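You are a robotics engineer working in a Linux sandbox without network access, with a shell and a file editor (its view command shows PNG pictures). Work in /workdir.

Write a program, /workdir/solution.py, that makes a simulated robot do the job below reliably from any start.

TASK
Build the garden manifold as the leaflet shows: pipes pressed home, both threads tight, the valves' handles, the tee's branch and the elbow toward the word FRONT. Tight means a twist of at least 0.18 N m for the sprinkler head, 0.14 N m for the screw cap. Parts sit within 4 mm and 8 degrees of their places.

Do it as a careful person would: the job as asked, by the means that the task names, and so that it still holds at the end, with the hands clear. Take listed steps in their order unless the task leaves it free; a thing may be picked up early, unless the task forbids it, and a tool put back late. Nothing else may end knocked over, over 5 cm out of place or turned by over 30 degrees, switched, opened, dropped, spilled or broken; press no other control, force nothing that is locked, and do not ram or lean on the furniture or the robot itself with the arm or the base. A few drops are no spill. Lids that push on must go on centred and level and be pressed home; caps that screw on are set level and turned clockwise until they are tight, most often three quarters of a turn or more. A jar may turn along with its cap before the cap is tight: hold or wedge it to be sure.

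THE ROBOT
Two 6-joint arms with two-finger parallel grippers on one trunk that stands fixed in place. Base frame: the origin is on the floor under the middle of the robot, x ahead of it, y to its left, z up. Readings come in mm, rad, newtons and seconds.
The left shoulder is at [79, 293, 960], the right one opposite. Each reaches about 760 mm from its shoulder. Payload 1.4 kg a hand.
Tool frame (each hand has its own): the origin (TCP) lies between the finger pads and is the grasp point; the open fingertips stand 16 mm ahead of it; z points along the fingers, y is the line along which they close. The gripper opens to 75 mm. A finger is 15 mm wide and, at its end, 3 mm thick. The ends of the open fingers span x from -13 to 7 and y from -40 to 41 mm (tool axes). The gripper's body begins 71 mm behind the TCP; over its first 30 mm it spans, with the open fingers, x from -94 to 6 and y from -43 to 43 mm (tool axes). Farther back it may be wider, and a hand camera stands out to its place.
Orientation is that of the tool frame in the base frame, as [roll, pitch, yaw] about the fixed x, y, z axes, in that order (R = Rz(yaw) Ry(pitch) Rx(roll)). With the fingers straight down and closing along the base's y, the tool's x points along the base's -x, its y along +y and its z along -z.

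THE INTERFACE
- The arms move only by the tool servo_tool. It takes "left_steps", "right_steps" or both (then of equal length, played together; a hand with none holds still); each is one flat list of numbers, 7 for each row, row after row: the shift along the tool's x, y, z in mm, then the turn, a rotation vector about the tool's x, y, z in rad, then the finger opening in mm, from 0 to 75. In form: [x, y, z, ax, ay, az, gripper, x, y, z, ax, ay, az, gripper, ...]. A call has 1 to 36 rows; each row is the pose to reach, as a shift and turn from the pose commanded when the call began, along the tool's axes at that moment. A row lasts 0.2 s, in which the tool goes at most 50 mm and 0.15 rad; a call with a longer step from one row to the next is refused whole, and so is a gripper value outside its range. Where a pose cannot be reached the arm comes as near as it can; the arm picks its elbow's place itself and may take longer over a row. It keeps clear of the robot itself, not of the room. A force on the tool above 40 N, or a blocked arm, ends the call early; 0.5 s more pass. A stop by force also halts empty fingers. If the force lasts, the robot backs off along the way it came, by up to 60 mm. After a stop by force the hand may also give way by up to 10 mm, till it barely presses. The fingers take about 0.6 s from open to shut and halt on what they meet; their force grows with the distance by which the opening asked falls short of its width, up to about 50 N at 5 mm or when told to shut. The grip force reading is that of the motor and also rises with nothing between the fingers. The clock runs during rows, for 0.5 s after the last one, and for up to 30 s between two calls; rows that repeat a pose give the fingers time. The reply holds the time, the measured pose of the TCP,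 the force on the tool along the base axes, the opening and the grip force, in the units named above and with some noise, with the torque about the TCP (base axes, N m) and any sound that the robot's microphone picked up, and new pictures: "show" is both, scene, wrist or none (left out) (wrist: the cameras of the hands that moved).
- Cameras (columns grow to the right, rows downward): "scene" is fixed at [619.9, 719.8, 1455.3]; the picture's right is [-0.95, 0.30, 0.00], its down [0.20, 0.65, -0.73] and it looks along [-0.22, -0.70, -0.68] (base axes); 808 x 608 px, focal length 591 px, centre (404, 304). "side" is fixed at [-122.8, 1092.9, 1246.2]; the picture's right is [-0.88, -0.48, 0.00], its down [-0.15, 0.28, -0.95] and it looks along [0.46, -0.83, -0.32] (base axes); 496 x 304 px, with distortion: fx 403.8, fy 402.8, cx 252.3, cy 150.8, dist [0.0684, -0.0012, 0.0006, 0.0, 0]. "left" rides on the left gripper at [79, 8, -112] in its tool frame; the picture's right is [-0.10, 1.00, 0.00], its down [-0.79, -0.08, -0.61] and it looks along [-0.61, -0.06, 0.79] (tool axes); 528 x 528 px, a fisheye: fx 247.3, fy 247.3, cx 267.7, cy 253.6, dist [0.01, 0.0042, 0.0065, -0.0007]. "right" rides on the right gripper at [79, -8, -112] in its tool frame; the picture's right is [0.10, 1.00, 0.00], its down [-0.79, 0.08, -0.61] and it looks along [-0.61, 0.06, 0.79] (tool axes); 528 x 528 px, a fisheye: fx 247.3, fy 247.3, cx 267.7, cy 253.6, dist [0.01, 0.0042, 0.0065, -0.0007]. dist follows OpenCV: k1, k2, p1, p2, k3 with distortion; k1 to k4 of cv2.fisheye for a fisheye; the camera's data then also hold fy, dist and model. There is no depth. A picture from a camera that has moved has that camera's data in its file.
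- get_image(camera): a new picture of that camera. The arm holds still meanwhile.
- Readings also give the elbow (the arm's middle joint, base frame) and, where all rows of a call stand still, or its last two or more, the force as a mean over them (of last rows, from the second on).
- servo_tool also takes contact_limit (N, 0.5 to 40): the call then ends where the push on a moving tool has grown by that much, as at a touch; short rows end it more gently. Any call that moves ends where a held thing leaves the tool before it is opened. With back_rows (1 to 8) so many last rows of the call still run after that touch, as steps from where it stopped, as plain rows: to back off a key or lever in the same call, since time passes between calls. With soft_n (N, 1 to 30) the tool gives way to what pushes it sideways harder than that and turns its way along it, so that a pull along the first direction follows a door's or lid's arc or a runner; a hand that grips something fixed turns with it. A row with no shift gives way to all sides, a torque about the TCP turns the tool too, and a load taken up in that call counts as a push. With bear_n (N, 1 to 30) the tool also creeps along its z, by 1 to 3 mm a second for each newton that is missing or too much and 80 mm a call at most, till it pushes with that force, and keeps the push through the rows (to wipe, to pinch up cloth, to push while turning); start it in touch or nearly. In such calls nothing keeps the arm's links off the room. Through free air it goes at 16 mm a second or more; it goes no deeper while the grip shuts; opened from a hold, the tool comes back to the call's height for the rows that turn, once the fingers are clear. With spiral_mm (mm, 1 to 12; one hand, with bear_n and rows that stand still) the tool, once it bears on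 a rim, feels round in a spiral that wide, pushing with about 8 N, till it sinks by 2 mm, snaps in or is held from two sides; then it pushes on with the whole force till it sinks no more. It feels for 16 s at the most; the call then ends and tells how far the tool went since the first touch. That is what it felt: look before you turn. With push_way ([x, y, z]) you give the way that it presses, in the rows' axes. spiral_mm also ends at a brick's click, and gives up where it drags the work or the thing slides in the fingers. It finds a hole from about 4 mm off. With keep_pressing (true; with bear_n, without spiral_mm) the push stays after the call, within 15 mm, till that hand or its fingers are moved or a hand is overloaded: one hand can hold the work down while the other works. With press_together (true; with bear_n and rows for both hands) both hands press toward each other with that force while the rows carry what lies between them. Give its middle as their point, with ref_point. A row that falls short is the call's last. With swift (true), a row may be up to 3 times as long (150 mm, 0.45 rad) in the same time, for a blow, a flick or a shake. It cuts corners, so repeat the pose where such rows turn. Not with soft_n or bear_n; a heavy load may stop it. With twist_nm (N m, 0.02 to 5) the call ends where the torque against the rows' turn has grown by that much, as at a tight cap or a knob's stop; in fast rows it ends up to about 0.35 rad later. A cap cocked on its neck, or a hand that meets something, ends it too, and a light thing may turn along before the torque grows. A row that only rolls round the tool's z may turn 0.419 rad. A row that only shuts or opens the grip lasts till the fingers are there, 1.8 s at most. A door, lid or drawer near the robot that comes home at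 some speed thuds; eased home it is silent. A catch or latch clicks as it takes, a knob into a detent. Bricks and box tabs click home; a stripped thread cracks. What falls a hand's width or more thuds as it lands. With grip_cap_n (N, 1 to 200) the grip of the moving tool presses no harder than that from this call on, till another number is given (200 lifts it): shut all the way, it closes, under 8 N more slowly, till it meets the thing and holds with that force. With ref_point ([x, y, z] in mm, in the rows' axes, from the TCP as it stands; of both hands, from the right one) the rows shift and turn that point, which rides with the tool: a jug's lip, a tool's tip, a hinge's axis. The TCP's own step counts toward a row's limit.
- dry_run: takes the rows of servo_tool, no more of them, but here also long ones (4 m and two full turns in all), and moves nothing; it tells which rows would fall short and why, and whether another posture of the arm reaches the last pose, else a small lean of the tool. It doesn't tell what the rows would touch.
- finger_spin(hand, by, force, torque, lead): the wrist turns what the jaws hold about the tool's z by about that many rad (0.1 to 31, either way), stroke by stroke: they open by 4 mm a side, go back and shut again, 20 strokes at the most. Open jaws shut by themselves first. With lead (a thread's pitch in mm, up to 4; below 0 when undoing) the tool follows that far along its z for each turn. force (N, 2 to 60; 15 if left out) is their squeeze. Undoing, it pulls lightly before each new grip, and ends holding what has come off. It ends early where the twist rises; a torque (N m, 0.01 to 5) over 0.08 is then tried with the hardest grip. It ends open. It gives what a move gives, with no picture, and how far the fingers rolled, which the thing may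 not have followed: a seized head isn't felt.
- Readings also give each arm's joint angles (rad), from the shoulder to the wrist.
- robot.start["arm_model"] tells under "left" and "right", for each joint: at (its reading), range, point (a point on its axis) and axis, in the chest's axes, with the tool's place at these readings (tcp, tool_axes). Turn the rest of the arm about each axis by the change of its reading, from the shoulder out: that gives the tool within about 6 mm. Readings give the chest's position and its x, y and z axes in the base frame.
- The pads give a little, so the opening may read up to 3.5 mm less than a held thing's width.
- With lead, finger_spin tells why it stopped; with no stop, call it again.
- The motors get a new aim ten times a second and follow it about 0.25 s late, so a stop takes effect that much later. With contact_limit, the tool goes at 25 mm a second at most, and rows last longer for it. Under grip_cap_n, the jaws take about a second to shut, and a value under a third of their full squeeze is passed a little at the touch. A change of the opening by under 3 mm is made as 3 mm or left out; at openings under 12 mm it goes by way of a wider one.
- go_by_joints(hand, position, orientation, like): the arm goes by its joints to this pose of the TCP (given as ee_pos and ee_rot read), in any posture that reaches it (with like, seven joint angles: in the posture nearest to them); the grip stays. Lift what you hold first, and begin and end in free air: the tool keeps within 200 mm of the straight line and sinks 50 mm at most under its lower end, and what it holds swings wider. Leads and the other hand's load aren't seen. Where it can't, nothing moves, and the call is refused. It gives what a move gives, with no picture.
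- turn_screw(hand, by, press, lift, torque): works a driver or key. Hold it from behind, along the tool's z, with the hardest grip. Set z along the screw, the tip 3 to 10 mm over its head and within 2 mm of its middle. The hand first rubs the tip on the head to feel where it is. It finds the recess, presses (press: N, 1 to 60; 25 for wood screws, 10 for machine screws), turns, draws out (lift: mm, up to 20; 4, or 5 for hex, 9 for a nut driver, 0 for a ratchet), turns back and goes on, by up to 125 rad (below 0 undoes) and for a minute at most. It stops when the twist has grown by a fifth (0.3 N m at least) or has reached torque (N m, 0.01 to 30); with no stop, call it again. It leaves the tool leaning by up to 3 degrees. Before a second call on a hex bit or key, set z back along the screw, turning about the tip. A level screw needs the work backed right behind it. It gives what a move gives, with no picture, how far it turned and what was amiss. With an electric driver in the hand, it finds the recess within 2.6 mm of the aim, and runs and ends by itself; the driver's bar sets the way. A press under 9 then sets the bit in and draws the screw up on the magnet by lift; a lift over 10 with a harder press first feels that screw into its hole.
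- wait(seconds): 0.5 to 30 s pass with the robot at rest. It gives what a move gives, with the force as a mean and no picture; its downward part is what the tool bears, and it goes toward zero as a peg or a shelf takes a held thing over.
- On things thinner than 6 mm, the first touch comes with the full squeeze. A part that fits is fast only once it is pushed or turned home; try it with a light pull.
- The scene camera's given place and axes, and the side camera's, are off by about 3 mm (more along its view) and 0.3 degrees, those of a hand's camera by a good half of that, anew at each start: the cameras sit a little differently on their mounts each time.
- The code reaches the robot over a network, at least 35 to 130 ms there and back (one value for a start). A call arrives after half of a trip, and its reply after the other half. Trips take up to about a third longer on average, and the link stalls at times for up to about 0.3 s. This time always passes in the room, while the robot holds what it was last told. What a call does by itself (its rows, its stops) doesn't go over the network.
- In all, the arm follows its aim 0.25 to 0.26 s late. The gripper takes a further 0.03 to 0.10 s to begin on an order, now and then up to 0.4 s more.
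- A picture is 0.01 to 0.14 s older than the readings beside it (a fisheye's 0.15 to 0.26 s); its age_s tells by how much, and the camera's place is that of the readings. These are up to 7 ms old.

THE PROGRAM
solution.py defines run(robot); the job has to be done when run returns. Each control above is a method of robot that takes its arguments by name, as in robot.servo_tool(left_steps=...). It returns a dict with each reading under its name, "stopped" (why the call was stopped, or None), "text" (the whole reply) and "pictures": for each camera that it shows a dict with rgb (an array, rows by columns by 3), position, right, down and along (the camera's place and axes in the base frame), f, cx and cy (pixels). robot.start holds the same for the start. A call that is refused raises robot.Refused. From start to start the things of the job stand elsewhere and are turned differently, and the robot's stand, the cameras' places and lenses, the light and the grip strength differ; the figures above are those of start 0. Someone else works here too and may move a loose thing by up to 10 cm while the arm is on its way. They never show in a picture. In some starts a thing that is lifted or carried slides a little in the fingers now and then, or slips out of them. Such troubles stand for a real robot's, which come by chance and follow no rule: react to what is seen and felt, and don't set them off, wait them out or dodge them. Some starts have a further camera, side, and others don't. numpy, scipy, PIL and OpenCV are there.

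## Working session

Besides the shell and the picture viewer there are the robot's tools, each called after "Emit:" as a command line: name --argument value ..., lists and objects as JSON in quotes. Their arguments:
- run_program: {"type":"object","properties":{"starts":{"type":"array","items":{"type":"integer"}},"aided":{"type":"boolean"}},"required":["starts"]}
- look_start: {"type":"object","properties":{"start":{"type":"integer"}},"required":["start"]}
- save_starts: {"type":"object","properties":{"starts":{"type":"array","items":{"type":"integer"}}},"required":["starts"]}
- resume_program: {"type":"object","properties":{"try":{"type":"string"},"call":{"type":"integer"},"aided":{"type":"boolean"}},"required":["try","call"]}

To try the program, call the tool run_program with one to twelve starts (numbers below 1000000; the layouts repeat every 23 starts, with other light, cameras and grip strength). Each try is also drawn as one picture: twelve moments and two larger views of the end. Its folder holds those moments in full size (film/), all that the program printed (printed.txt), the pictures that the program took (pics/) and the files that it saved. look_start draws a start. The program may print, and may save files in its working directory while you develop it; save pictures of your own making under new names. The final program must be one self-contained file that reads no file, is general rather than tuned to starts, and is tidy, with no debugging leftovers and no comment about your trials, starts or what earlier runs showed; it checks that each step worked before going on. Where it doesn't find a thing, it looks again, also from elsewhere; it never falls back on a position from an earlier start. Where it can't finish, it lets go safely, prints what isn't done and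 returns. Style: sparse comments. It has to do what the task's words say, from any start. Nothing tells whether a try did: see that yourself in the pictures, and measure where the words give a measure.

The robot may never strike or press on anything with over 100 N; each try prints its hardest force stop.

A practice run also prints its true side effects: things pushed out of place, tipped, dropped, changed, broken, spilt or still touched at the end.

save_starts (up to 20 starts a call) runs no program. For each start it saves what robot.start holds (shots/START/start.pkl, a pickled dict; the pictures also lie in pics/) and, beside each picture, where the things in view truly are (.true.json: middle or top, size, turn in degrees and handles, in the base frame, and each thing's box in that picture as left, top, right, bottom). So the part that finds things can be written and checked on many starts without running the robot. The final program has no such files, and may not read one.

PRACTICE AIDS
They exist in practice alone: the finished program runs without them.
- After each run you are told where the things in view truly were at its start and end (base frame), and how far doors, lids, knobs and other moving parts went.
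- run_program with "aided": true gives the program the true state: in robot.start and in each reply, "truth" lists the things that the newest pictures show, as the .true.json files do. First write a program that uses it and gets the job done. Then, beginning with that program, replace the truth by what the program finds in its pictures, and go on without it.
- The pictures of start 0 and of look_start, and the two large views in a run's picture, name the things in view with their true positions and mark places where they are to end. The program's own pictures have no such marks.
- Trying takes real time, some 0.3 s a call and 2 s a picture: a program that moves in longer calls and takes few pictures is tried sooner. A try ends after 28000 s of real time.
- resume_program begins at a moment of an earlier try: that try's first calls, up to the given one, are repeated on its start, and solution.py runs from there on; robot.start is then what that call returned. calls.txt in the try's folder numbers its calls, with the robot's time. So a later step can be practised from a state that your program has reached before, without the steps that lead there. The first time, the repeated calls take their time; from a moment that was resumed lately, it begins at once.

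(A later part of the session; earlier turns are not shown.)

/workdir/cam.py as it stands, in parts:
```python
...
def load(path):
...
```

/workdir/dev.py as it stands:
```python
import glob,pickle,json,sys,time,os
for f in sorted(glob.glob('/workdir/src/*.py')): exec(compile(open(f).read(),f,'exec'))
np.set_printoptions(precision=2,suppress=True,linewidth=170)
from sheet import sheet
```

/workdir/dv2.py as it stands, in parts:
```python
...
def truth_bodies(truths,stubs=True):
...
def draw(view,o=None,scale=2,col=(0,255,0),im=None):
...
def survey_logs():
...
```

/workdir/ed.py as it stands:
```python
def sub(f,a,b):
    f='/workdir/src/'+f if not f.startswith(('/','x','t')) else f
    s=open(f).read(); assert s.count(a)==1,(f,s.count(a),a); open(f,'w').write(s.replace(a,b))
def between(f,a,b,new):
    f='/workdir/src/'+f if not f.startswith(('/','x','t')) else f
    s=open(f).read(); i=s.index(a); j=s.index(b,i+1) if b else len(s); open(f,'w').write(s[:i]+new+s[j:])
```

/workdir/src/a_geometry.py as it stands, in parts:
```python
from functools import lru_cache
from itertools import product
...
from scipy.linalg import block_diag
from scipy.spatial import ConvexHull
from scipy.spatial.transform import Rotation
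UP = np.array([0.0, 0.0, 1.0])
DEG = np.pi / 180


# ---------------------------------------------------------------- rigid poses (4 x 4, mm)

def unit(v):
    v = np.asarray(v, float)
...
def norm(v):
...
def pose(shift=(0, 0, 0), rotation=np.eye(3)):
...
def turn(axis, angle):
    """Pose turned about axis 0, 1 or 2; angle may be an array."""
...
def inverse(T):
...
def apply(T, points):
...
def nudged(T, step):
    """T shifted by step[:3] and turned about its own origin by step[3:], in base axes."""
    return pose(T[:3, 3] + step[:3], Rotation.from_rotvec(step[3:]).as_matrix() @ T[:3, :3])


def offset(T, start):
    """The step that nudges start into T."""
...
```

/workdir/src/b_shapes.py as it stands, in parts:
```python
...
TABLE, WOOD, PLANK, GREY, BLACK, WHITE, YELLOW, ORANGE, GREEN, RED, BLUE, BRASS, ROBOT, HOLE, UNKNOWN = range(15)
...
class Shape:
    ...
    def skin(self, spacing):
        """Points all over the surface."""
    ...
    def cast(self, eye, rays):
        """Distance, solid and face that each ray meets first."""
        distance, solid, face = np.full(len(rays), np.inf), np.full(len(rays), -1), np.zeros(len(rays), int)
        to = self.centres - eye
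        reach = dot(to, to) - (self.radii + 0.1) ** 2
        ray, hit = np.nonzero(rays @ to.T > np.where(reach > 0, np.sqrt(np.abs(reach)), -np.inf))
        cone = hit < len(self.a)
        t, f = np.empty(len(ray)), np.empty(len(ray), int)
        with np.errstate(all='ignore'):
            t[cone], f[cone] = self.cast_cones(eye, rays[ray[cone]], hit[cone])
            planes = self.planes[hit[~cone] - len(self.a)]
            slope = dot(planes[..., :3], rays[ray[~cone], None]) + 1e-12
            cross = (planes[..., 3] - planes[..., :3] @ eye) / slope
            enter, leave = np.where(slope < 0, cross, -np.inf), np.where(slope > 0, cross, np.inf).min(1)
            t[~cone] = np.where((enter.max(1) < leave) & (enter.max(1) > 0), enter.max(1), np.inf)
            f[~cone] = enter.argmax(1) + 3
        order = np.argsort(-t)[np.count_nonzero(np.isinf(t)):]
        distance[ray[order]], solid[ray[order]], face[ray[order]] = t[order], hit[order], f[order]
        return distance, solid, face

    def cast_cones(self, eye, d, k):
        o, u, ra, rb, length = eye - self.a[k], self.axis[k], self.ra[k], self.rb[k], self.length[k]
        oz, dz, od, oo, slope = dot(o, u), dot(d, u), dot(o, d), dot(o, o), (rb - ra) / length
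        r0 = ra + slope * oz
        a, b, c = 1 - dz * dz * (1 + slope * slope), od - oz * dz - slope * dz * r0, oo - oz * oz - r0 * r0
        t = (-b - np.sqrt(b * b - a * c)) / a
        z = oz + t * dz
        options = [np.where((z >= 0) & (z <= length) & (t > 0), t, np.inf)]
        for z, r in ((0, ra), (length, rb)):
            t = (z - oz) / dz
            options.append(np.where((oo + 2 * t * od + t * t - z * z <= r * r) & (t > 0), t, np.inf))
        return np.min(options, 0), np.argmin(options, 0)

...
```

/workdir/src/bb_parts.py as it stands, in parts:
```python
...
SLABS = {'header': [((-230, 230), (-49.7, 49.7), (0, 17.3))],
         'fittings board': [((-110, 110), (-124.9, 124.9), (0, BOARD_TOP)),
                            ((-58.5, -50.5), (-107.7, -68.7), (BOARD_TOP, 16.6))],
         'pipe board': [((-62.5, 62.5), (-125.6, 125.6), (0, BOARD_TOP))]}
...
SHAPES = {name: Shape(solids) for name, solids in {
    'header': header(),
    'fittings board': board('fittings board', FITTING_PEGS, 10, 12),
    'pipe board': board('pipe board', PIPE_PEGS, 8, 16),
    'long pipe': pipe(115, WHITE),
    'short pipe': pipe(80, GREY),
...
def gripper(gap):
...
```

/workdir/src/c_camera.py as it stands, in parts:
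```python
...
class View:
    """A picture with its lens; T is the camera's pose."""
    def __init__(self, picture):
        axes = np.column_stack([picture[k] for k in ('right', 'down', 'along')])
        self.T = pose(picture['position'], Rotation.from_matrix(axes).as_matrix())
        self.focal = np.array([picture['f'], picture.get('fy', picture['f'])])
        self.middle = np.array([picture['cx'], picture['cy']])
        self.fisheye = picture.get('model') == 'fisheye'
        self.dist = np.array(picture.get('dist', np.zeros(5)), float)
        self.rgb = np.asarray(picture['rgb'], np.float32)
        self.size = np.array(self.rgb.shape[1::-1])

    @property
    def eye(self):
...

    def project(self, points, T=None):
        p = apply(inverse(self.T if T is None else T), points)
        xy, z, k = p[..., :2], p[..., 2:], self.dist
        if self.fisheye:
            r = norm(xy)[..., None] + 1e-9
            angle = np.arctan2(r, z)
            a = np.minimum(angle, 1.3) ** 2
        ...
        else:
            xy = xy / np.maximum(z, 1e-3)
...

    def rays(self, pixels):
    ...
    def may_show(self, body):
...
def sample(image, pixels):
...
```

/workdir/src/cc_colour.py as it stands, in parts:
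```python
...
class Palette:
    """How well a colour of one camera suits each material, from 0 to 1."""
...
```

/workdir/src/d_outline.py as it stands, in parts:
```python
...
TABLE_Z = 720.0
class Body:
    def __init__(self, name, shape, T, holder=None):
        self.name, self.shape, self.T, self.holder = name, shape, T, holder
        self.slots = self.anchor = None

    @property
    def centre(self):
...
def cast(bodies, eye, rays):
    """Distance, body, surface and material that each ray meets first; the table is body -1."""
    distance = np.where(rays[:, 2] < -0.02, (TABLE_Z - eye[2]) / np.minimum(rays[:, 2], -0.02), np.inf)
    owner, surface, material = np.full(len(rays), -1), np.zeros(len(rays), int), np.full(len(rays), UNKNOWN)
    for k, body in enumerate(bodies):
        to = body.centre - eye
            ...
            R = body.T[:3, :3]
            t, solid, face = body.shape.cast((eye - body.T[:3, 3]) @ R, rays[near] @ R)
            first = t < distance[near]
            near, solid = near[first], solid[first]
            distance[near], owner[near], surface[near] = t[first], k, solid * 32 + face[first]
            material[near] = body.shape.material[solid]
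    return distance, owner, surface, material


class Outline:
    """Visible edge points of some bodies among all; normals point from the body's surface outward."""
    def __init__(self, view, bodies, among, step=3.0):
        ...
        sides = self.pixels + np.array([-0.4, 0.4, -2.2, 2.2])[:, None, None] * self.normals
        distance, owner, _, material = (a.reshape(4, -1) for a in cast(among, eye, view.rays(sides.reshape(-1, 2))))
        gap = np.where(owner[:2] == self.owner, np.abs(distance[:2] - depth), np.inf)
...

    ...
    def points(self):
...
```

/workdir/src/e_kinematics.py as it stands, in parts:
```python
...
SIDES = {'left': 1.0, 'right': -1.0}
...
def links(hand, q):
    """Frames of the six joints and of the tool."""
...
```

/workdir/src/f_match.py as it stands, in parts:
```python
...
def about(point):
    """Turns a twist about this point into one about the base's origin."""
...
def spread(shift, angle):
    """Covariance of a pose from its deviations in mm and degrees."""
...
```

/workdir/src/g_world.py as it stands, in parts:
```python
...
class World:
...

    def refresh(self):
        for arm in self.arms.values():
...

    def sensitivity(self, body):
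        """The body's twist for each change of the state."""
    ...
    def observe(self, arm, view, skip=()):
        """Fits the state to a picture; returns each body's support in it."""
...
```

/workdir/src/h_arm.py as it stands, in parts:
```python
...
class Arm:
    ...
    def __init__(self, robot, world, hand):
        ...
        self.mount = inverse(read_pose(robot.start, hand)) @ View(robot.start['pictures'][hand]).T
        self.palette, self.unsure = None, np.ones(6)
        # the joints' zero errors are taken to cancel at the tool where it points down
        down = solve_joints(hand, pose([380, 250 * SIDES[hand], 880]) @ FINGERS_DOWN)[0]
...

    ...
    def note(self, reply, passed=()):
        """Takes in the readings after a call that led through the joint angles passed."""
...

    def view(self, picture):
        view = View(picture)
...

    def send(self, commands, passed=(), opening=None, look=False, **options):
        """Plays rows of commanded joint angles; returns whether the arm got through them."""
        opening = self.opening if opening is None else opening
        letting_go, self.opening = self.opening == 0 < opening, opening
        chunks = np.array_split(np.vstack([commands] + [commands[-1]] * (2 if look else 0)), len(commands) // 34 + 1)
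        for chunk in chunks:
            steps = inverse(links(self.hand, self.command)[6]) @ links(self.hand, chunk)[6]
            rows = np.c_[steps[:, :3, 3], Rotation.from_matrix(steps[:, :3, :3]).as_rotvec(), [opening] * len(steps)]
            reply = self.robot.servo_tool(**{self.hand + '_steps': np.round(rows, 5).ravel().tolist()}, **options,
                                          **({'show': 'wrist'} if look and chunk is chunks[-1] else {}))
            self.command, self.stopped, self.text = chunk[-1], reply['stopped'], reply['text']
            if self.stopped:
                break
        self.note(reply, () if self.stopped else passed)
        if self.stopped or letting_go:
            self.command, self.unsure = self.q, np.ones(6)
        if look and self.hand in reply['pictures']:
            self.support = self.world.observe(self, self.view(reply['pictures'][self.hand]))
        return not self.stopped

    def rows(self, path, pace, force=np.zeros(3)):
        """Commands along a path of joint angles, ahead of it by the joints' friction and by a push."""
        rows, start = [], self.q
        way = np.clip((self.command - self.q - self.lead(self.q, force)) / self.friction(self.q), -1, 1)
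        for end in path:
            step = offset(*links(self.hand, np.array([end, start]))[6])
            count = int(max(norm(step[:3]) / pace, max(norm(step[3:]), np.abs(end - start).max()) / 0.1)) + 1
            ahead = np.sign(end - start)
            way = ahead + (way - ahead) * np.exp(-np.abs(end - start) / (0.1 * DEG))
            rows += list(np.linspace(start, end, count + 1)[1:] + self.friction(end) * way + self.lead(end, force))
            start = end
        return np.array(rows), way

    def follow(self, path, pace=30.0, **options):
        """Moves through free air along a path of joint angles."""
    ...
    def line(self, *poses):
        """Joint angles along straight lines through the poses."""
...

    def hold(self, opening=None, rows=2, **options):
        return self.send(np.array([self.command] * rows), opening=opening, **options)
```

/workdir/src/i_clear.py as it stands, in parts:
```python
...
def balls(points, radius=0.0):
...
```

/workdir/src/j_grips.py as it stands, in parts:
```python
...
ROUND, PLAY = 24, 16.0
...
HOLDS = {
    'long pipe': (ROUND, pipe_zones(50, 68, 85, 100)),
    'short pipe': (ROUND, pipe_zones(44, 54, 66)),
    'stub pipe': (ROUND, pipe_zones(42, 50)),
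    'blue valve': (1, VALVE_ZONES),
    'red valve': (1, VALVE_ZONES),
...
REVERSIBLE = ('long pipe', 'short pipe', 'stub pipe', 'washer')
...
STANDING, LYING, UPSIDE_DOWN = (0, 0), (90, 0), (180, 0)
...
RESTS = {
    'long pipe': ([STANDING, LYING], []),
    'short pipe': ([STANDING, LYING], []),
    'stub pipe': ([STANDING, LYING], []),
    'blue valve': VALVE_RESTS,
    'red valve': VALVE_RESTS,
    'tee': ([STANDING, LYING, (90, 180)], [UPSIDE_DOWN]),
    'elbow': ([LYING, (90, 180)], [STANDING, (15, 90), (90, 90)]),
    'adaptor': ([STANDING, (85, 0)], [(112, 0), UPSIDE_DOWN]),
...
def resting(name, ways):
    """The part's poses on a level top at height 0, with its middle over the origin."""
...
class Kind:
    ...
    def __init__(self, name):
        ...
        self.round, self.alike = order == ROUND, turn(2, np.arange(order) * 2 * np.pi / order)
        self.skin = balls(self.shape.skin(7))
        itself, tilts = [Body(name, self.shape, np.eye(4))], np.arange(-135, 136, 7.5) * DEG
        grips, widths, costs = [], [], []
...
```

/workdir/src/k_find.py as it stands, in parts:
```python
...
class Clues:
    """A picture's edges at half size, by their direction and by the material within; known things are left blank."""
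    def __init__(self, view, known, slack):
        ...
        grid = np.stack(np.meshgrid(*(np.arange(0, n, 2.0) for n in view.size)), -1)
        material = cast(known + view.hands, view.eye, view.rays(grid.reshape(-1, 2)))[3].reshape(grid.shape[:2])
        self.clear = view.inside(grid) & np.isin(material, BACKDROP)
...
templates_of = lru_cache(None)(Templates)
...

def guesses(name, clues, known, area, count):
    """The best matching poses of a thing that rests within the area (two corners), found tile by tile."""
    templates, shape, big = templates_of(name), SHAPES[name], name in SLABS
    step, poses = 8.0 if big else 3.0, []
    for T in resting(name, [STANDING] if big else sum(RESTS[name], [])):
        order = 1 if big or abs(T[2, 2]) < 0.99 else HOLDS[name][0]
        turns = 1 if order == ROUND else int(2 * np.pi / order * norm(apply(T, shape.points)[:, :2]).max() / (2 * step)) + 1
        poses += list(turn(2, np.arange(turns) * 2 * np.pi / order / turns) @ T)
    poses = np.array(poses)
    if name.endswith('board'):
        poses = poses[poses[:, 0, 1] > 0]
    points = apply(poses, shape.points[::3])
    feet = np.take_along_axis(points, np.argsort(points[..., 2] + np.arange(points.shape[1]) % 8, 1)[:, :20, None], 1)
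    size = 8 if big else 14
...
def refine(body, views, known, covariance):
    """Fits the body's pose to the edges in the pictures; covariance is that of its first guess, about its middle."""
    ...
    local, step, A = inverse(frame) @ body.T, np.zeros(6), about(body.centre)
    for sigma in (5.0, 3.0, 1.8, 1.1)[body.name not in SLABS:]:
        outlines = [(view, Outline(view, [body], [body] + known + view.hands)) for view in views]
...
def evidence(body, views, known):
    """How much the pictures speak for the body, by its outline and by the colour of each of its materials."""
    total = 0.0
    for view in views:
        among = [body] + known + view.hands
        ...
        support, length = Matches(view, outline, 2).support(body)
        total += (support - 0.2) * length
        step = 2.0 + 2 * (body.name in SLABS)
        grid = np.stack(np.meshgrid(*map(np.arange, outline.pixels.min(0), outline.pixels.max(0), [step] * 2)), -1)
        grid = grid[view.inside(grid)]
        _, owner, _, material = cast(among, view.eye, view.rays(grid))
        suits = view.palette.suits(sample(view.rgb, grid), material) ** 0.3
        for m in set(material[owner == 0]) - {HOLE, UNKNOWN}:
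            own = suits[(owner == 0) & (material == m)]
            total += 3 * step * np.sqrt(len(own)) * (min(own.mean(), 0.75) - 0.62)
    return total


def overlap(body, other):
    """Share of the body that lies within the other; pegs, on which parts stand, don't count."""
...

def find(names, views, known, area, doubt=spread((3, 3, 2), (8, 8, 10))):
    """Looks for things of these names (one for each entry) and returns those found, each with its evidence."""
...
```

```bash
cd /workdir
python - <<'E'
from ed import *
sub('a_geometry.py','''    return pose(T[:3, 3] + step[:3], Rotation.from_rotvec(step[3:]).as_matrix() @ T[:3, :3])''','''    return pose(T[..., :3, 3] + step[:3], Rotation.from_rotvec(step[3:]).as_matrix() @ T[..., :3, :3])''')
sub('a_geometry.py','from scipy.spatial import ConvexHull','from scipy.sparse.csgraph import dijkstra\nfrom scipy.spatial import ConvexHull')
sub('a_geometry.py','''DEG = np.pi / 180
''','''DEG = np.pi / 180


class Trouble(Exception):
    """A step has not worked."""
''')
sub('j_grips.py','[STANDING, (15, 90), (90, 90)]','[STANDING, (15, 90)]')
sub('j_grips.py','''        self.skin = balls(self.shape.skin(7))
''','''        if name in REVERSIBLE:
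            self.alike = np.vstack([self.alike, self.alike @ pose(2 * self.shape.centre[2] * UP) @ turn(1, np.pi)])
        self.skin = balls(self.shape.skin(7))
''')
# world
sub('g_world.py','''    def refresh(self):''','''    def forget(self, body):
        if body in self.bodies:
            self.bodies.remove(body)
        body.holder = None

    def measure(self, arm, body, T):
        """Takes in that the arm's camera, from where it is thought to be, has seen the body at T."""
        S = np.linalg.solve(about(body.T[:3, 3]), self.sensitivity(body) - arm.sensitivity(camera=True))
        gain = self.P @ S.T @ np.linalg.inv(S @ self.P @ S.T + spread(3, 0.8))
        self.x, self.P = self.x + gain @ offset(T, body.T), self.P - gain @ S @ self.P
        self.refresh()

    def refresh(self):''')
# arm
between('h_arm.py','    def send(self','    def rows(self','''    def send(self, commands, passed=(), opening=None, look=False, **options):
        """Plays rows of commanded joint angles; returns whether the arm got through them."""
        opening = self.opening if opening is None else opening
        letting_go, self.opening = self.opening == 0 < opening, opening
        rows, stride = [self.command], 2.9 if options.get('swift') else 1.0
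        for command in commands:
            step = offset(*links(self.hand, np.array([command, rows[-1]]))[6])
            rows += list(np.linspace(rows[-1], command, int(max(norm(step[:3]) / 44, norm(step[3:]) / 0.13) / stride) + 2)[1:])
        chunks = np.array_split(rows[1:] + rows[-1:] * (2 if look else 0), len(rows) // 34 + 1)
        for chunk in chunks:
            steps = inverse(links(self.hand, self.command)[6]) @ links(self.hand, chunk)[6]
            rows = np.c_[steps[:, :3, 3], Rotation.from_matrix(steps[:, :3, :3]).as_rotvec(), [opening] * len(steps)]
            reply = self.robot.servo_tool(**{self.hand + '_steps': np.round(rows, 5).ravel().tolist()}, **options,
                                          **({'show': 'wrist'} if look and chunk is chunks[-1] else {}))
            self.command, self.stopped = chunk[-1], reply['stopped']
            self.sounds += ' ' + str(reply.get('heard', ''))
            if self.stopped:
                break
        self.note(reply, () if self.stopped else passed)
        if self.stopped or letting_go:
            self.command, self.unsure = self.q, np.ones(6)
        if look and self.stopped:
            self.look()
        elif look:
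            self.view = self.take_in(reply['pictures'][self.hand])
            self.support = self.world.observe(self, self.view)
        return not self.stopped

    def look(self):
        stopped = self.stopped
        self.hold(rows=1, look=True)
        self.stopped = stopped

''')
sub('h_arm.py','    def view(self, picture):','    def take_in(self, picture):')
sub('h_arm.py','''        self.palette, self.unsure = None, np.ones(6)
''','''        self.palette = self.view = self.stopped = None
        self.unsure, self.sounds, self.support = np.ones(6), '', {}
''')
sub('h_arm.py','''    def hold(self,''','''    def touch(self, *poses, force=0.0, pace=3.0, **options):
        """Moves slowly where the hand may meet something, and presses down with this force."""
        path = self.line(*poses)
        rows = self.rows(path, pace, -force * UP)[0]
        return self.send(np.vstack([rows, rows[-1]]), path[:-1], **options)

    def hold(self,''')
# finder
between('k_find.py','def guesses(','    points = apply(poses, shape','''def guesses(name, clues, known, area, count):
    """The best matching poses of a thing that rests within the area (two corners), found tile by tile."""
    templates, shape, big = templates_of(name), SHAPES[name], name in SLABS
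    step, poses = 8.0 if big else 3.0, []
    for T in resting(name, [STANDING] if big else sum(RESTS[name], [])):
        order = 1 if big or abs(T[2, 2]) < 0.99 else HOLDS[name][0]
        turns = 1 if order == ROUND else int(np.pi / order * norm(apply(T, shape.points)[:, :2]).max() / step) + 1
        poses += list(turn(2, np.arange(turns) * 2 * np.pi / order / turns) @ T)
    poses = np.array(poses)
    if name.endswith('board'):
        poses = poses[poses[:, 0, 1] > 0]
''')
sub('k_find.py','apply(poses, shape.points[::3])','apply(poses, shape.points)')
sub('k_find.py','np.arange(points.shape[1]) % 8, 1)[:, :20, None]','np.arange(points.shape[1]) % 4 * 6, 1)[:, :24, None]')
sub('k_find.py','''    total = 0.0
    for view''','''    total = seen = 0.0
    for view''')
sub('k_find.py','''        total += (support - 0.2) * length
''','''        total, seen = total + (support - 0.2) * length, seen + length
''')
sub('k_find.py','''    return total
''','''    return total, seen
''')
sub('k_find.py','''by its outline and by the colour of each of its materials."""''','''by its outline and its colours, and that outline's length."""''')
between('k_find.py','def find(',None,'''# how far a thing may be from where it was guessed, and the handicap of a fit with that freedom
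LEVEL, ASKEW = (spread((3, 3, 0.7), (1.5, 1.5, 10)), 0.0), (spread(3, 10), 0.04)
UNCALIBRATED = (spread(25, 5), 0.0)


def find(names, views, known, area, freedoms=(LEVEL, ASKEW)):
    """Looks for things of these names (one for each entry); returns those found, the surest first."""
    known, wanted, found, candidates = list(known), list(names), [], []

    def judged(body, near, handicap):
        total, length = evidence(body, near, known)
        body.sureness = total / (length + 40)
        return total - handicap * length, body, near, handicap, len(found)

    clues = [Clues(view, known, 5 if names[0] in SLABS else 2) for view in views]
    for name in dict.fromkeys(names):
        for (_, T), (covariance, handicap) in product(guesses(name, clues, known, area, 8 + 4 * names.count(name)), freedoms):
            body = Body(name, SHAPES[name], T)
            near = [view for view in views if name in SLABS or view.may_show(body)]
            refine(body, near, known, covariance)
            candidates.append(judged(body, near, handicap))
    while candidates and wanted:
        candidates.sort(key=lambda c: c[0])
        _, body, near, handicap, among = candidates.pop()
        if body.name not in wanted or any(overlap(body, other) > 0.1 for other in known):
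            continue
        if among < len(found):
            candidates.append(judged(body, near, handicap))
        else:
            found.append(body)
            known.append(body)
            wanted.remove(body.name)
    return found
''')
sub('d_outline.py','''        self.slots = self.anchor = None
''','''        self.slots = self.anchor = None
        self.sureness = 0.0
''')
E
cat > t6.py <<'E'
from dv2 import *
L=survey_logs(); R=pickle.load(open('reg.pkl','rb'))
for s in sorted(L)[int(sys.argv[1])::2]:
    B=truth_bodies([l['truth'] for l in L[s]]); out=[]
    for i in (0,1):
        l=L[s][i]; v=View(l['pic']); v.hands=[Body('hand',gripper(75),l['pose'])]; v.palette=Palette(v); t=time.time(); y=SIDES[l['hand']]
        F=find(['fittings board','pipe board'],[v],[],((300,min(y*180,y*560)),(620,max(y*180,y*560))),[UNCALIBRATED])
        for b in F:
            u=[u for u in B if u.name==b.name][0]; e=offset(R[s,i][0]@inverse(v.T)@b.T,u.T); out.append('%s %.2f d%.0f a%.1f'%(b.name[:4],b.sureness,norm(e[:3]),norm(e[3:])/DEG))
        out.append('%.0fs |'%(time.time()-t))
    print(s,' '.join(out),flush=True)
E
export OMP_NUM_THREADS=1 OPENBLAS_NUM_THREADS=1; (python t6.py 0 > o1.txt 2>&1 & python t6.py 1 > o2.txt 2>&1; wait); cat o1.txt o2.txt
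```

```text
33 pipe 0.30 d1 a0.6 fitt -0.08 d630 a90.0 2s | fitt 0.39 d1 a0.4 pipe 0.54 d646 a3.2 1s |
46 pipe 0.31 d4 a0.6 fitt -0.03 d740 a2.2 1s | fitt 0.17 d36 a91.4 pipe 0.21 d701 a5.2 1s |
48 pipe 0.47 d2 a0.9 fitt -0.16 d657 a6.9 1s | fitt 0.29 d1 a0.4 pipe 0.17 d716 a14.1 1s |
50 pipe 0.44 d1 a0.8 fitt 0.09 d744 a0.9 1s | fitt 0.27 d32 a89.8 pipe 0.42 d681 a90.8 1s |
52 pipe 0.32 d1 a0.9 fitt -0.06 d738 a0.9 1s | fitt 0.38 d1 a0.3 pipe 0.57 d644 a3.7 1s |
54 pipe 0.32 d2 a0.9 fitt -0.29 d750 a90.3 1s | fitt 0.42 d2 a0.7 pipe 0.57 d643 a2.1 1s |
56 pipe 0.41 d1 a1.1 fitt -0.25 d638 a87.9 1s | fitt 0.35 d1 a0.2 pipe 0.50 d646 a2.0 1s |
58 pipe 0.37 d2 a1.3 fitt -0.02 d752 a3.2 1s | fitt 0.26 d1 a0.2 pipe 0.42 d656 a3.2 1s |
60 pipe 0.46 d2 a1.3 fitt -0.09 d631 a84.5 1s | fitt 0.42 d1 a0.2 pipe 0.54 d647 a6.3 1s |
63 pipe 0.31 d2 a1.3 fitt -0.34 d672 a3.5 1s | fitt 0.29 d2 a0.3 pipe 0.45 d659 a6.2 1s |
65 pipe 0.39 d1 a0.3 fitt -0.01 d644 a2.6 1s | fitt 0.31 d1 a0.3 pipe 0.48 d643 a3.1 1s |
67 pipe 0.42 d2 a0.8 fitt -0.00 d651 a5.7 1s | fitt 0.28 d0 a0.5 pipe 0.45 d651 a7.1 1s |
38 pipe 0.35 d1 a0.3 fitt -0.01 d756 a84.3 2s | fitt 0.32 d0 a0.4 pipe 0.24 d693 a20.2 1s |
47 pipe 0.34 d2 a0.7 fitt -0.27 d750 a89.7 1s | fitt 0.37 d1 a1.1 pipe 0.46 d648 a5.4 1s |
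49 pipe 0.46 d1 a1.4 fitt 0.03 d634 a96.0 1s | fitt 0.40 d1 a2.3 pipe 0.37 d654 a9.0 1s |
51 pipe 0.22 d4 a1.1 fitt -0.39 d645 a10.7 1s | fitt 0.28 d0 a0.6 pipe 0.46 d645 a9.5 1s |
53 pipe 0.31 d1 a0.7 fitt -0.10 d763 a88.2 1s | fitt 0.28 d2 a0.9 pipe 0.39 d655 a1.2 1s |
55 pipe 0.31 d1 a0.8 fitt -0.00 d644 a0.7 1s | fitt 0.41 d1 a0.7 pipe 0.52 d644 a3.9 1s |
57 pipe 0.41 d1 a0.9 fitt -0.16 d632 a85.4 1s | fitt 0.41 d2 a0.6 pipe 0.39 d717 a93.8 1s |
59 pipe -0.02 d95 a89.7 fitt 0.14 d750 a84.0 1s | fitt 0.45 d1 a0.5 pipe 0.37 d678 a96.2 1s |
62 pipe 0.41 d0 a0.7 fitt 0.06 d747 a2.9 1s | fitt 0.43 d1 a0.3 pipe 0.49 d652 a3.3 1s |
64 pipe 0.45 d0 a1.2 fitt -0.18 d632 a90.1 1s | fitt 0.32 d4 a0.5 pipe 0.46 d645 a3.0 1s |
66 pipe 0.43 d1 a0.4 fitt -0.16 d623 a91.5 1s | pipe 0.21 d642 a4.4 fitt 0.03 d1 a0.5 1s |
68 pipe 0.22 d11 a4.8 fitt -0.08 d764 a83.6 1s | fitt 0.38 d2 a0.6 pipe 0.46 d651 a8.2 1s |
```

```bash
cd /workdir; python - <<'E'
from ed import *
sub('k_find.py','''        body.sureness = total / (length + 40)
''','''        body.evidence, body.sureness = total, total / (length + 40)
''')
sub('d_outline.py','self.sureness = 0.0','self.evidence = self.sureness = 0.0')
sub('k_find.py','''UNCALIBRATED = (spread(25, 5), 0.0)
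''','')
sub('k_find.py','for sigma in (5.0, 3.0, 1.8, 1.1)[body.name not in SLABS:]:','for sigma in (7.0, 4.5, 3.0, 1.8, 1.1)[2 * (body.name not in SLABS):]:')
sub('k_find.py','8 + 4 * names.count(name))','3 if name in SLABS else 8 + 4 * names.count(name))')
open('/workdir/src/k_find.py','a').write('''

def find_roughly(name, view, area, tilts):
    """Finds a board or the header in one picture from a camera that may be off by these tilts (degrees)."""
    found = []
    for tilt in product(tilts, repeat=2):
        move = nudged(view.T, np.r_[0, 0, 0, tilt, 0] * DEG) @ inverse(view.T)
        for body in find([name], [view.moved(move)], [], area, [(spread(15, 3), 0.0)]):
            body.T = inverse(move) @ body.T
            found.append(body)
    return max(found, key=lambda body: body.evidence, default=Body(name, SHAPES[name], np.eye(4)))
''')
sub('c_camera.py','''    def project(self''','''    def moved(self, move):
        """The same picture as if the robot had been elsewhere by this motion."""
        view = copy(self)
        view.T, view.hands = move @ self.T, [Body('hand', hand.shape, move @ hand.T) for hand in self.hands]
        return view

    def project(self''')
sub('c_camera.py','''        self.size = np.array(self.rgb.shape[1::-1])
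''','''        self.size, self.palette, self.hands = np.array(self.rgb.shape[1::-1]), None, []
''')
sub('a_geometry.py','from functools','from copy import copy\nfrom functools')
sub('t6.py',"F=find(['fittings board','pipe board'],[v],[],((300,min(y*180,y*560)),(620,max(y*180,y*560))),[UNCALIBRATED])","F=[find_roughly(n,v,((330,min(y*200,y*540)),(600,max(y*200,y*540))),(-5,0,5)) for n in ['fittings board','pipe board']]")
sub('t6.py',"'%s %.2f d%.0f a%.1f'%(b.name[:4],b.sureness,","'%s %d %.2f d%.0f a%.1f'%(b.name[:4],b.evidence,b.sureness,")
E
export OMP_NUM_THREADS=1 OPENBLAS_NUM_THREADS=1; (python t6.py 0 > o1.txt 2>&1 & python t6.py 1 > o2.txt 2>&1; wait); cat o1.txt o2.txt | sed 's/ d[0-9][0-9][0-9] a[0-9.]*//g'
```

```text
33 fitt 21 0.09 pipe 125 0.29 d1 a1.3 7s | fitt 198 0.39 d2 a0.4 pipe 193 0.44 6s |
46 fitt 20 0.06 pipe 140 0.33 d2 a2.2 6s | fitt 157 0.30 d5 a2.8 pipe 103 0.25 6s |
48 fitt 94 0.19 pipe 224 0.47 d2 a1.2 6s | fitt 164 0.29 d1 a0.3 pipe 135 0.28 6s |
50 fitt 39 0.08 pipe 165 0.43 d1 a1.0 6s | fitt 211 0.43 d1 a0.4 pipe 131 0.34 7s |
52 fitt 12 0.03 pipe 159 0.32 d1 a0.9 6s | fitt 229 0.38 d1 a0.5 pipe 161 0.32 6s |
54 fitt 35 0.06 pipe 155 0.33 d3 a1.5 5s | fitt 231 0.43 d2 a1.0 pipe 148 0.31 6s |
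56 fitt 29 0.06 pipe 183 0.41 d2 a1.1 6s | fitt 179 0.36 d0 a0.2 pipe 150 0.35 5s |
58 fitt 35 0.06 pipe 217 0.45 d2 a1.4 5s | fitt 153 0.27 d1 a0.5 pipe 121 0.25 5s |
60 fitt 95 0.21 pipe 218 0.46 d2 a1.5 5s | fitt 229 0.42 d1 a0.1 pipe 177 0.39 5s |
63 fitt 17 0.04 pipe 170 0.31 d2 a2.9 5s | fitt 175 0.30 d2 a0.3 pipe 139 0.29 5s |
65 fitt 42 0.09 pipe 201 0.40 d1 a0.8 5s | fitt 161 0.29 d30 a90.7 pipe 125 0.26 5s |
67 fitt 65 0.14 pipe 207 0.42 d2 a0.6 6s | fitt 173 0.29 d0 a0.4 pipe 125 0.26 6s |
38 fitt 68 0.13 pipe 170 0.35 d3 a1.7 7s | fitt 194 0.32 d0 a0.5 pipe 125 0.31 6s |
47 fitt -11 -0.02 pipe 155 0.35 d2 a1.6 6s | fitt 228 0.40 d1 a0.3 pipe 132 0.32 6s |
49 fitt 30 0.06 pipe 210 0.46 d1 a1.2 6s | fitt 235 0.43 d2 a0.5 pipe 206 0.37 6s |
51 fitt -27 -0.05 pipe 109 0.23 d2 a2.3 6s | fitt 165 0.28 d0 a0.5 pipe 123 0.25 6s |
53 fitt 0 0.00 pipe 159 0.35 d1 a1.2 5s | fitt 165 0.28 d2 a0.8 pipe 104 0.22 6s |
55 fitt 53 0.11 pipe 141 0.31 d1 a0.7 5s | fitt 223 0.41 d1 a0.7 pipe 178 0.40 5s |
57 fitt 33 0.09 pipe 171 0.41 d0 a2.9 5s | fitt 208 0.42 d2 a0.4 pipe 156 0.40 5s |
59 fitt 87 0.19 pipe 184 0.41 d3 a1.3 5s | fitt 241 0.45 d1 a0.4 pipe 149 0.35 6s |
62 fitt 39 0.09 pipe 180 0.41 d0 a2.2 5s | fitt 214 0.43 d0 a0.5 pipe 145 0.34 5s |
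64 fitt 51 0.14 pipe 194 0.46 d0 a1.2 5s | fitt 160 0.33 d4 a0.8 pipe 134 0.32 5s |
66 fitt 26 0.08 pipe 201 0.44 d2 a1.5 5s | fitt 75 0.14 d4 a1.2 pipe 87 0.21 5s |
68 fitt 106 0.26 pipe 203 0.45 d4 a1.8 5s | fitt 212 0.38 d2 a0.6 pipe 154 0.33 5s |
```

```bash
cd /workdir; python - <<'E'
from ed import *
sub('k_find.py','''        suits = view.palette.suits(sample(view.rgb, grid), material) ** 0.3
''','''        colours = sample(view.rgb, grid)
        suits = view.palette.suits(colours, material) ** 0.3
        if body.name in SLABS:
            total += 0.4 * (suits - view.palette.suits(colours, TABLE) ** 0.3)[owner == 0].sum()
''')
E
cat > t7.py <<'E'
from dv2 import *
L=survey_logs(); ims=[]
for s,i in ((65,1),(66,1),(51,0),(46,1)):
    l=L[s][i]; v=View(l['pic']); v.hands=[Body('hand',gripper(75),l['pose'])]; v.palette=Palette(v); y=SIDES[l['hand']]
    b=find_roughly(['pipe board','fittings board'][i],v,((330,min(y*200,y*540)),(600,max(y*200,y*540))),(-5,0,5)); print(b.evidence,b.sureness)
    w=np.dstack([255*v.palette.suits(v.rgb,m)**.3 for m in (TABLE,PLANK,WOOD)]).astype(np.uint8)
    ims.append(np.vstack([draw(v,Outline(v,[b],[b]+v.hands),1)[40:300,100:460],w[40:300,100:460]]))
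cv2.imwrite('v/a.png',np.hstack(ims))
E
python t7.py
```

```text
489.5989907815759 0.9977208023353117
259.2502111824407 0.4850335655713625
279.1196038655814 0.5953523983593919
396.10232630874305 0.7647858902218053
```

View /workdir/v/a.png

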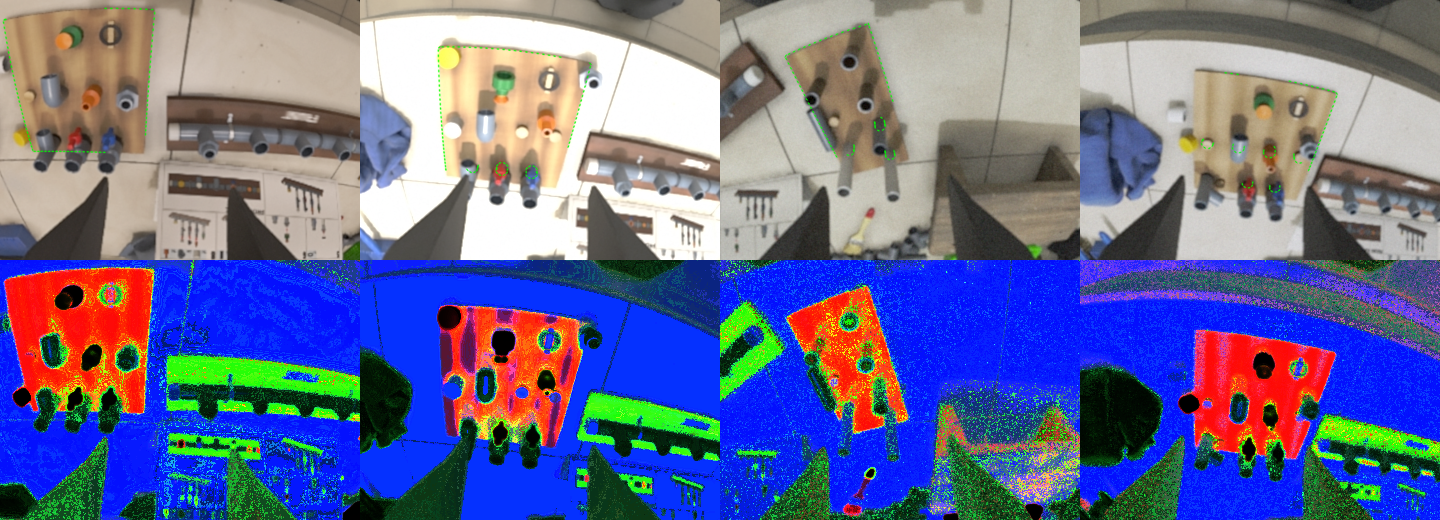

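```bash
cd /workdir; python - <<'E'
from ed import *
sub('d_outline.py','''; the table is body -1."""
    distance = np.where(rays[:, 2] < -0.02, (TABLE_Z - eye[2]) / np.minimum(rays[:, 2], -0.02), np.inf)
    owner, surface, material = np.full(len(rays), -1), np.zeros(len(rays), int), np.full(len(rays), UNKNOWN)
''','''; the background is body -1."""
    distance, owner, material = np.full(len(rays), np.inf), np.full(len(rays), -1), np.full(len(rays), UNKNOWN)
''')
sub('d_outline.py','Distance, body, surface and material','Distance, body and material')
sub('d_outline.py','t, solid, face = body.shape.cast','t, solid = body.shape.cast')
sub('d_outline.py','''            near, solid = near[first], solid[first]
            distance[near], owner[near], surface[near] = t[first], k, solid * 32 + face[first]
            material[near] = body.shape.material[solid]
    return distance, owner, surface, material''','''            near = near[first]
            distance[near], owner[near], material[near] = t[first], k, body.shape.material[solid[first]]
    return distance, owner, material''')
sub('d_outline.py','distance, owner, _, material = (a','distance, owner, material = (a')
sub('k_find.py','view.rays(grid.reshape(-1, 2)))[3]','view.rays(grid.reshape(-1, 2)))[2]')
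sub('k_find.py','_, owner, _, material = cast','_, owner, material = cast')
sub('b_shapes.py','''Distance, solid and face that each ray meets first."""
        distance, solid, face = np.full(len(rays), np.inf), np.full(len(rays), -1), np.zeros(len(rays), int)''','''Distance and solid that each ray meets first."""
        distance, solid = np.full(len(rays), np.inf), np.full(len(rays), -1)''')
sub('b_shapes.py','t, f = np.empty(len(ray)), np.empty(len(ray), int)','t = np.empty(len(ray))')
sub('b_shapes.py','t[cone], f[cone] = self','t[cone] = self')
sub('b_shapes.py','''            f[~cone] = enter.argmax(1) + 3
''','')
sub('b_shapes.py','''        distance[ray[order]], solid[ray[order]], face[ray[order]] = t[order], hit[order], f[order]
        return distance, solid, face''','''        distance[ray[order]], solid[ray[order]] = t[order], hit[order]
        return distance, solid''')
sub('b_shapes.py','return np.min(options, 0), np.argmin(options, 0)','return np.min(options, 0)')
E
export OMP_NUM_THREADS=1 OPENBLAS_NUM_THREADS=1; (python t6.py 0 > o1.txt 2>&1 & python t6.py 1 > o2.txt 2>&1; wait); cat o1.txt o2.txt | sed 's/ d[0-9][0-9][0-9] a[0-9.]*//g'
```

```text
33 fitt 81 0.16 pipe 265 0.61 d1 a0.4 4s | fitt 492 0.92 d2 a0.3 pipe 375 0.86 3s |
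46 fitt 12 0.02 pipe 278 0.66 d2 a2.2 3s | fitt 396 0.77 d4 a0.6 pipe 255 0.54 3s |
48 fitt 173 0.31 pipe 424 0.89 d3 a1.3 3s | fitt 478 0.83 d1 a0.5 pipe 341 0.71 3s |
50 fitt 91 0.21 pipe 308 0.80 d1 a0.8 3s | fitt 487 0.98 d1 a0.3 pipe 285 0.71 3s |
52 fitt 91 0.18 pipe 362 0.73 d1 a0.9 3s | fitt 574 0.95 d1 a0.5 pipe 387 0.77 3s |
54 fitt 49 0.09 pipe 323 0.69 d2 a0.9 3s | fitt 525 0.97 d2 a0.5 pipe 313 0.65 3s |
56 fitt 103 0.21 pipe 326 0.73 d2 a1.1 3s | fitt 470 0.89 d0 a0.6 pipe 332 0.77 3s |
58 fitt 71 0.13 pipe 371 0.78 d2 a1.4 3s | fitt 482 0.82 d1 a0.3 pipe 323 0.66 3s |
60 fitt 142 0.29 pipe 380 0.83 d2 a1.7 3s | fitt 511 0.94 d2 a0.4 pipe 366 0.81 3s |
63 fitt 77 0.14 pipe 327 0.68 d2 a1.0 3s | fitt 517 0.88 d2 a0.8 pipe 356 0.74 3s |
65 fitt 41 0.08 pipe 348 0.73 d1 a0.7 3s | fitt 516 0.88 d1 a0.7 pipe 337 0.68 3s |
67 fitt 80 0.14 pipe 373 0.76 d2 a0.6 3s | fitt 518 0.85 d0 a0.4 pipe 337 0.69 3s |
38 fitt -5 -0.01 pipe 336 0.70 d2 a1.3 4s | fitt 541 0.90 d0 a0.5 pipe 322 0.79 4s |
47 fitt 16 0.03 pipe 295 0.66 d1 a1.7 3s | fitt 547 0.97 d1 a0.3 pipe 321 0.80 3s |
49 fitt 91 0.17 pipe 368 0.81 d2 a1.1 3s | fitt 549 0.99 d3 a0.9 pipe 358 0.78 3s |
51 fitt 43 0.08 pipe 283 0.61 d2 a0.4 3s | fitt 510 0.85 d0 a0.4 pipe 338 0.70 3s |
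53 fitt 35 0.07 pipe 321 0.70 d1 a1.2 3s | fitt 525 0.87 d2 a0.8 pipe 302 0.65 3s |
55 fitt 95 0.18 pipe 307 0.68 d1 a0.7 3s | fitt 516 0.95 d1 a0.7 pipe 361 0.81 3s |
57 fitt 48 0.10 pipe 303 0.72 d0 a2.8 3s | fitt 470 0.94 d2 a1.0 pipe 315 0.74 3s |
59 fitt 74 0.14 pipe 340 0.76 d3 a1.4 3s | fitt 552 1.03 d2 a0.9 pipe 354 0.79 3s |
62 fitt 71 0.16 pipe 331 0.76 d1 a0.5 3s | fitt 461 0.95 d23 a5.3 pipe 319 0.73 3s |
64 fitt 70 0.15 pipe 327 0.77 d0 a1.2 3s | fitt 401 0.83 d3 a0.5 pipe 289 0.69 3s |
66 fitt 103 0.19 pipe 367 0.80 d2 a0.9 3s | fitt 281 0.54 d42 a7.4 pipe 217 0.48 3s |
68 fitt 65 0.12 pipe 380 0.83 d4 a1.8 3s | fitt 548 0.99 d2 a0.6 pipe 368 0.79 3s |
```

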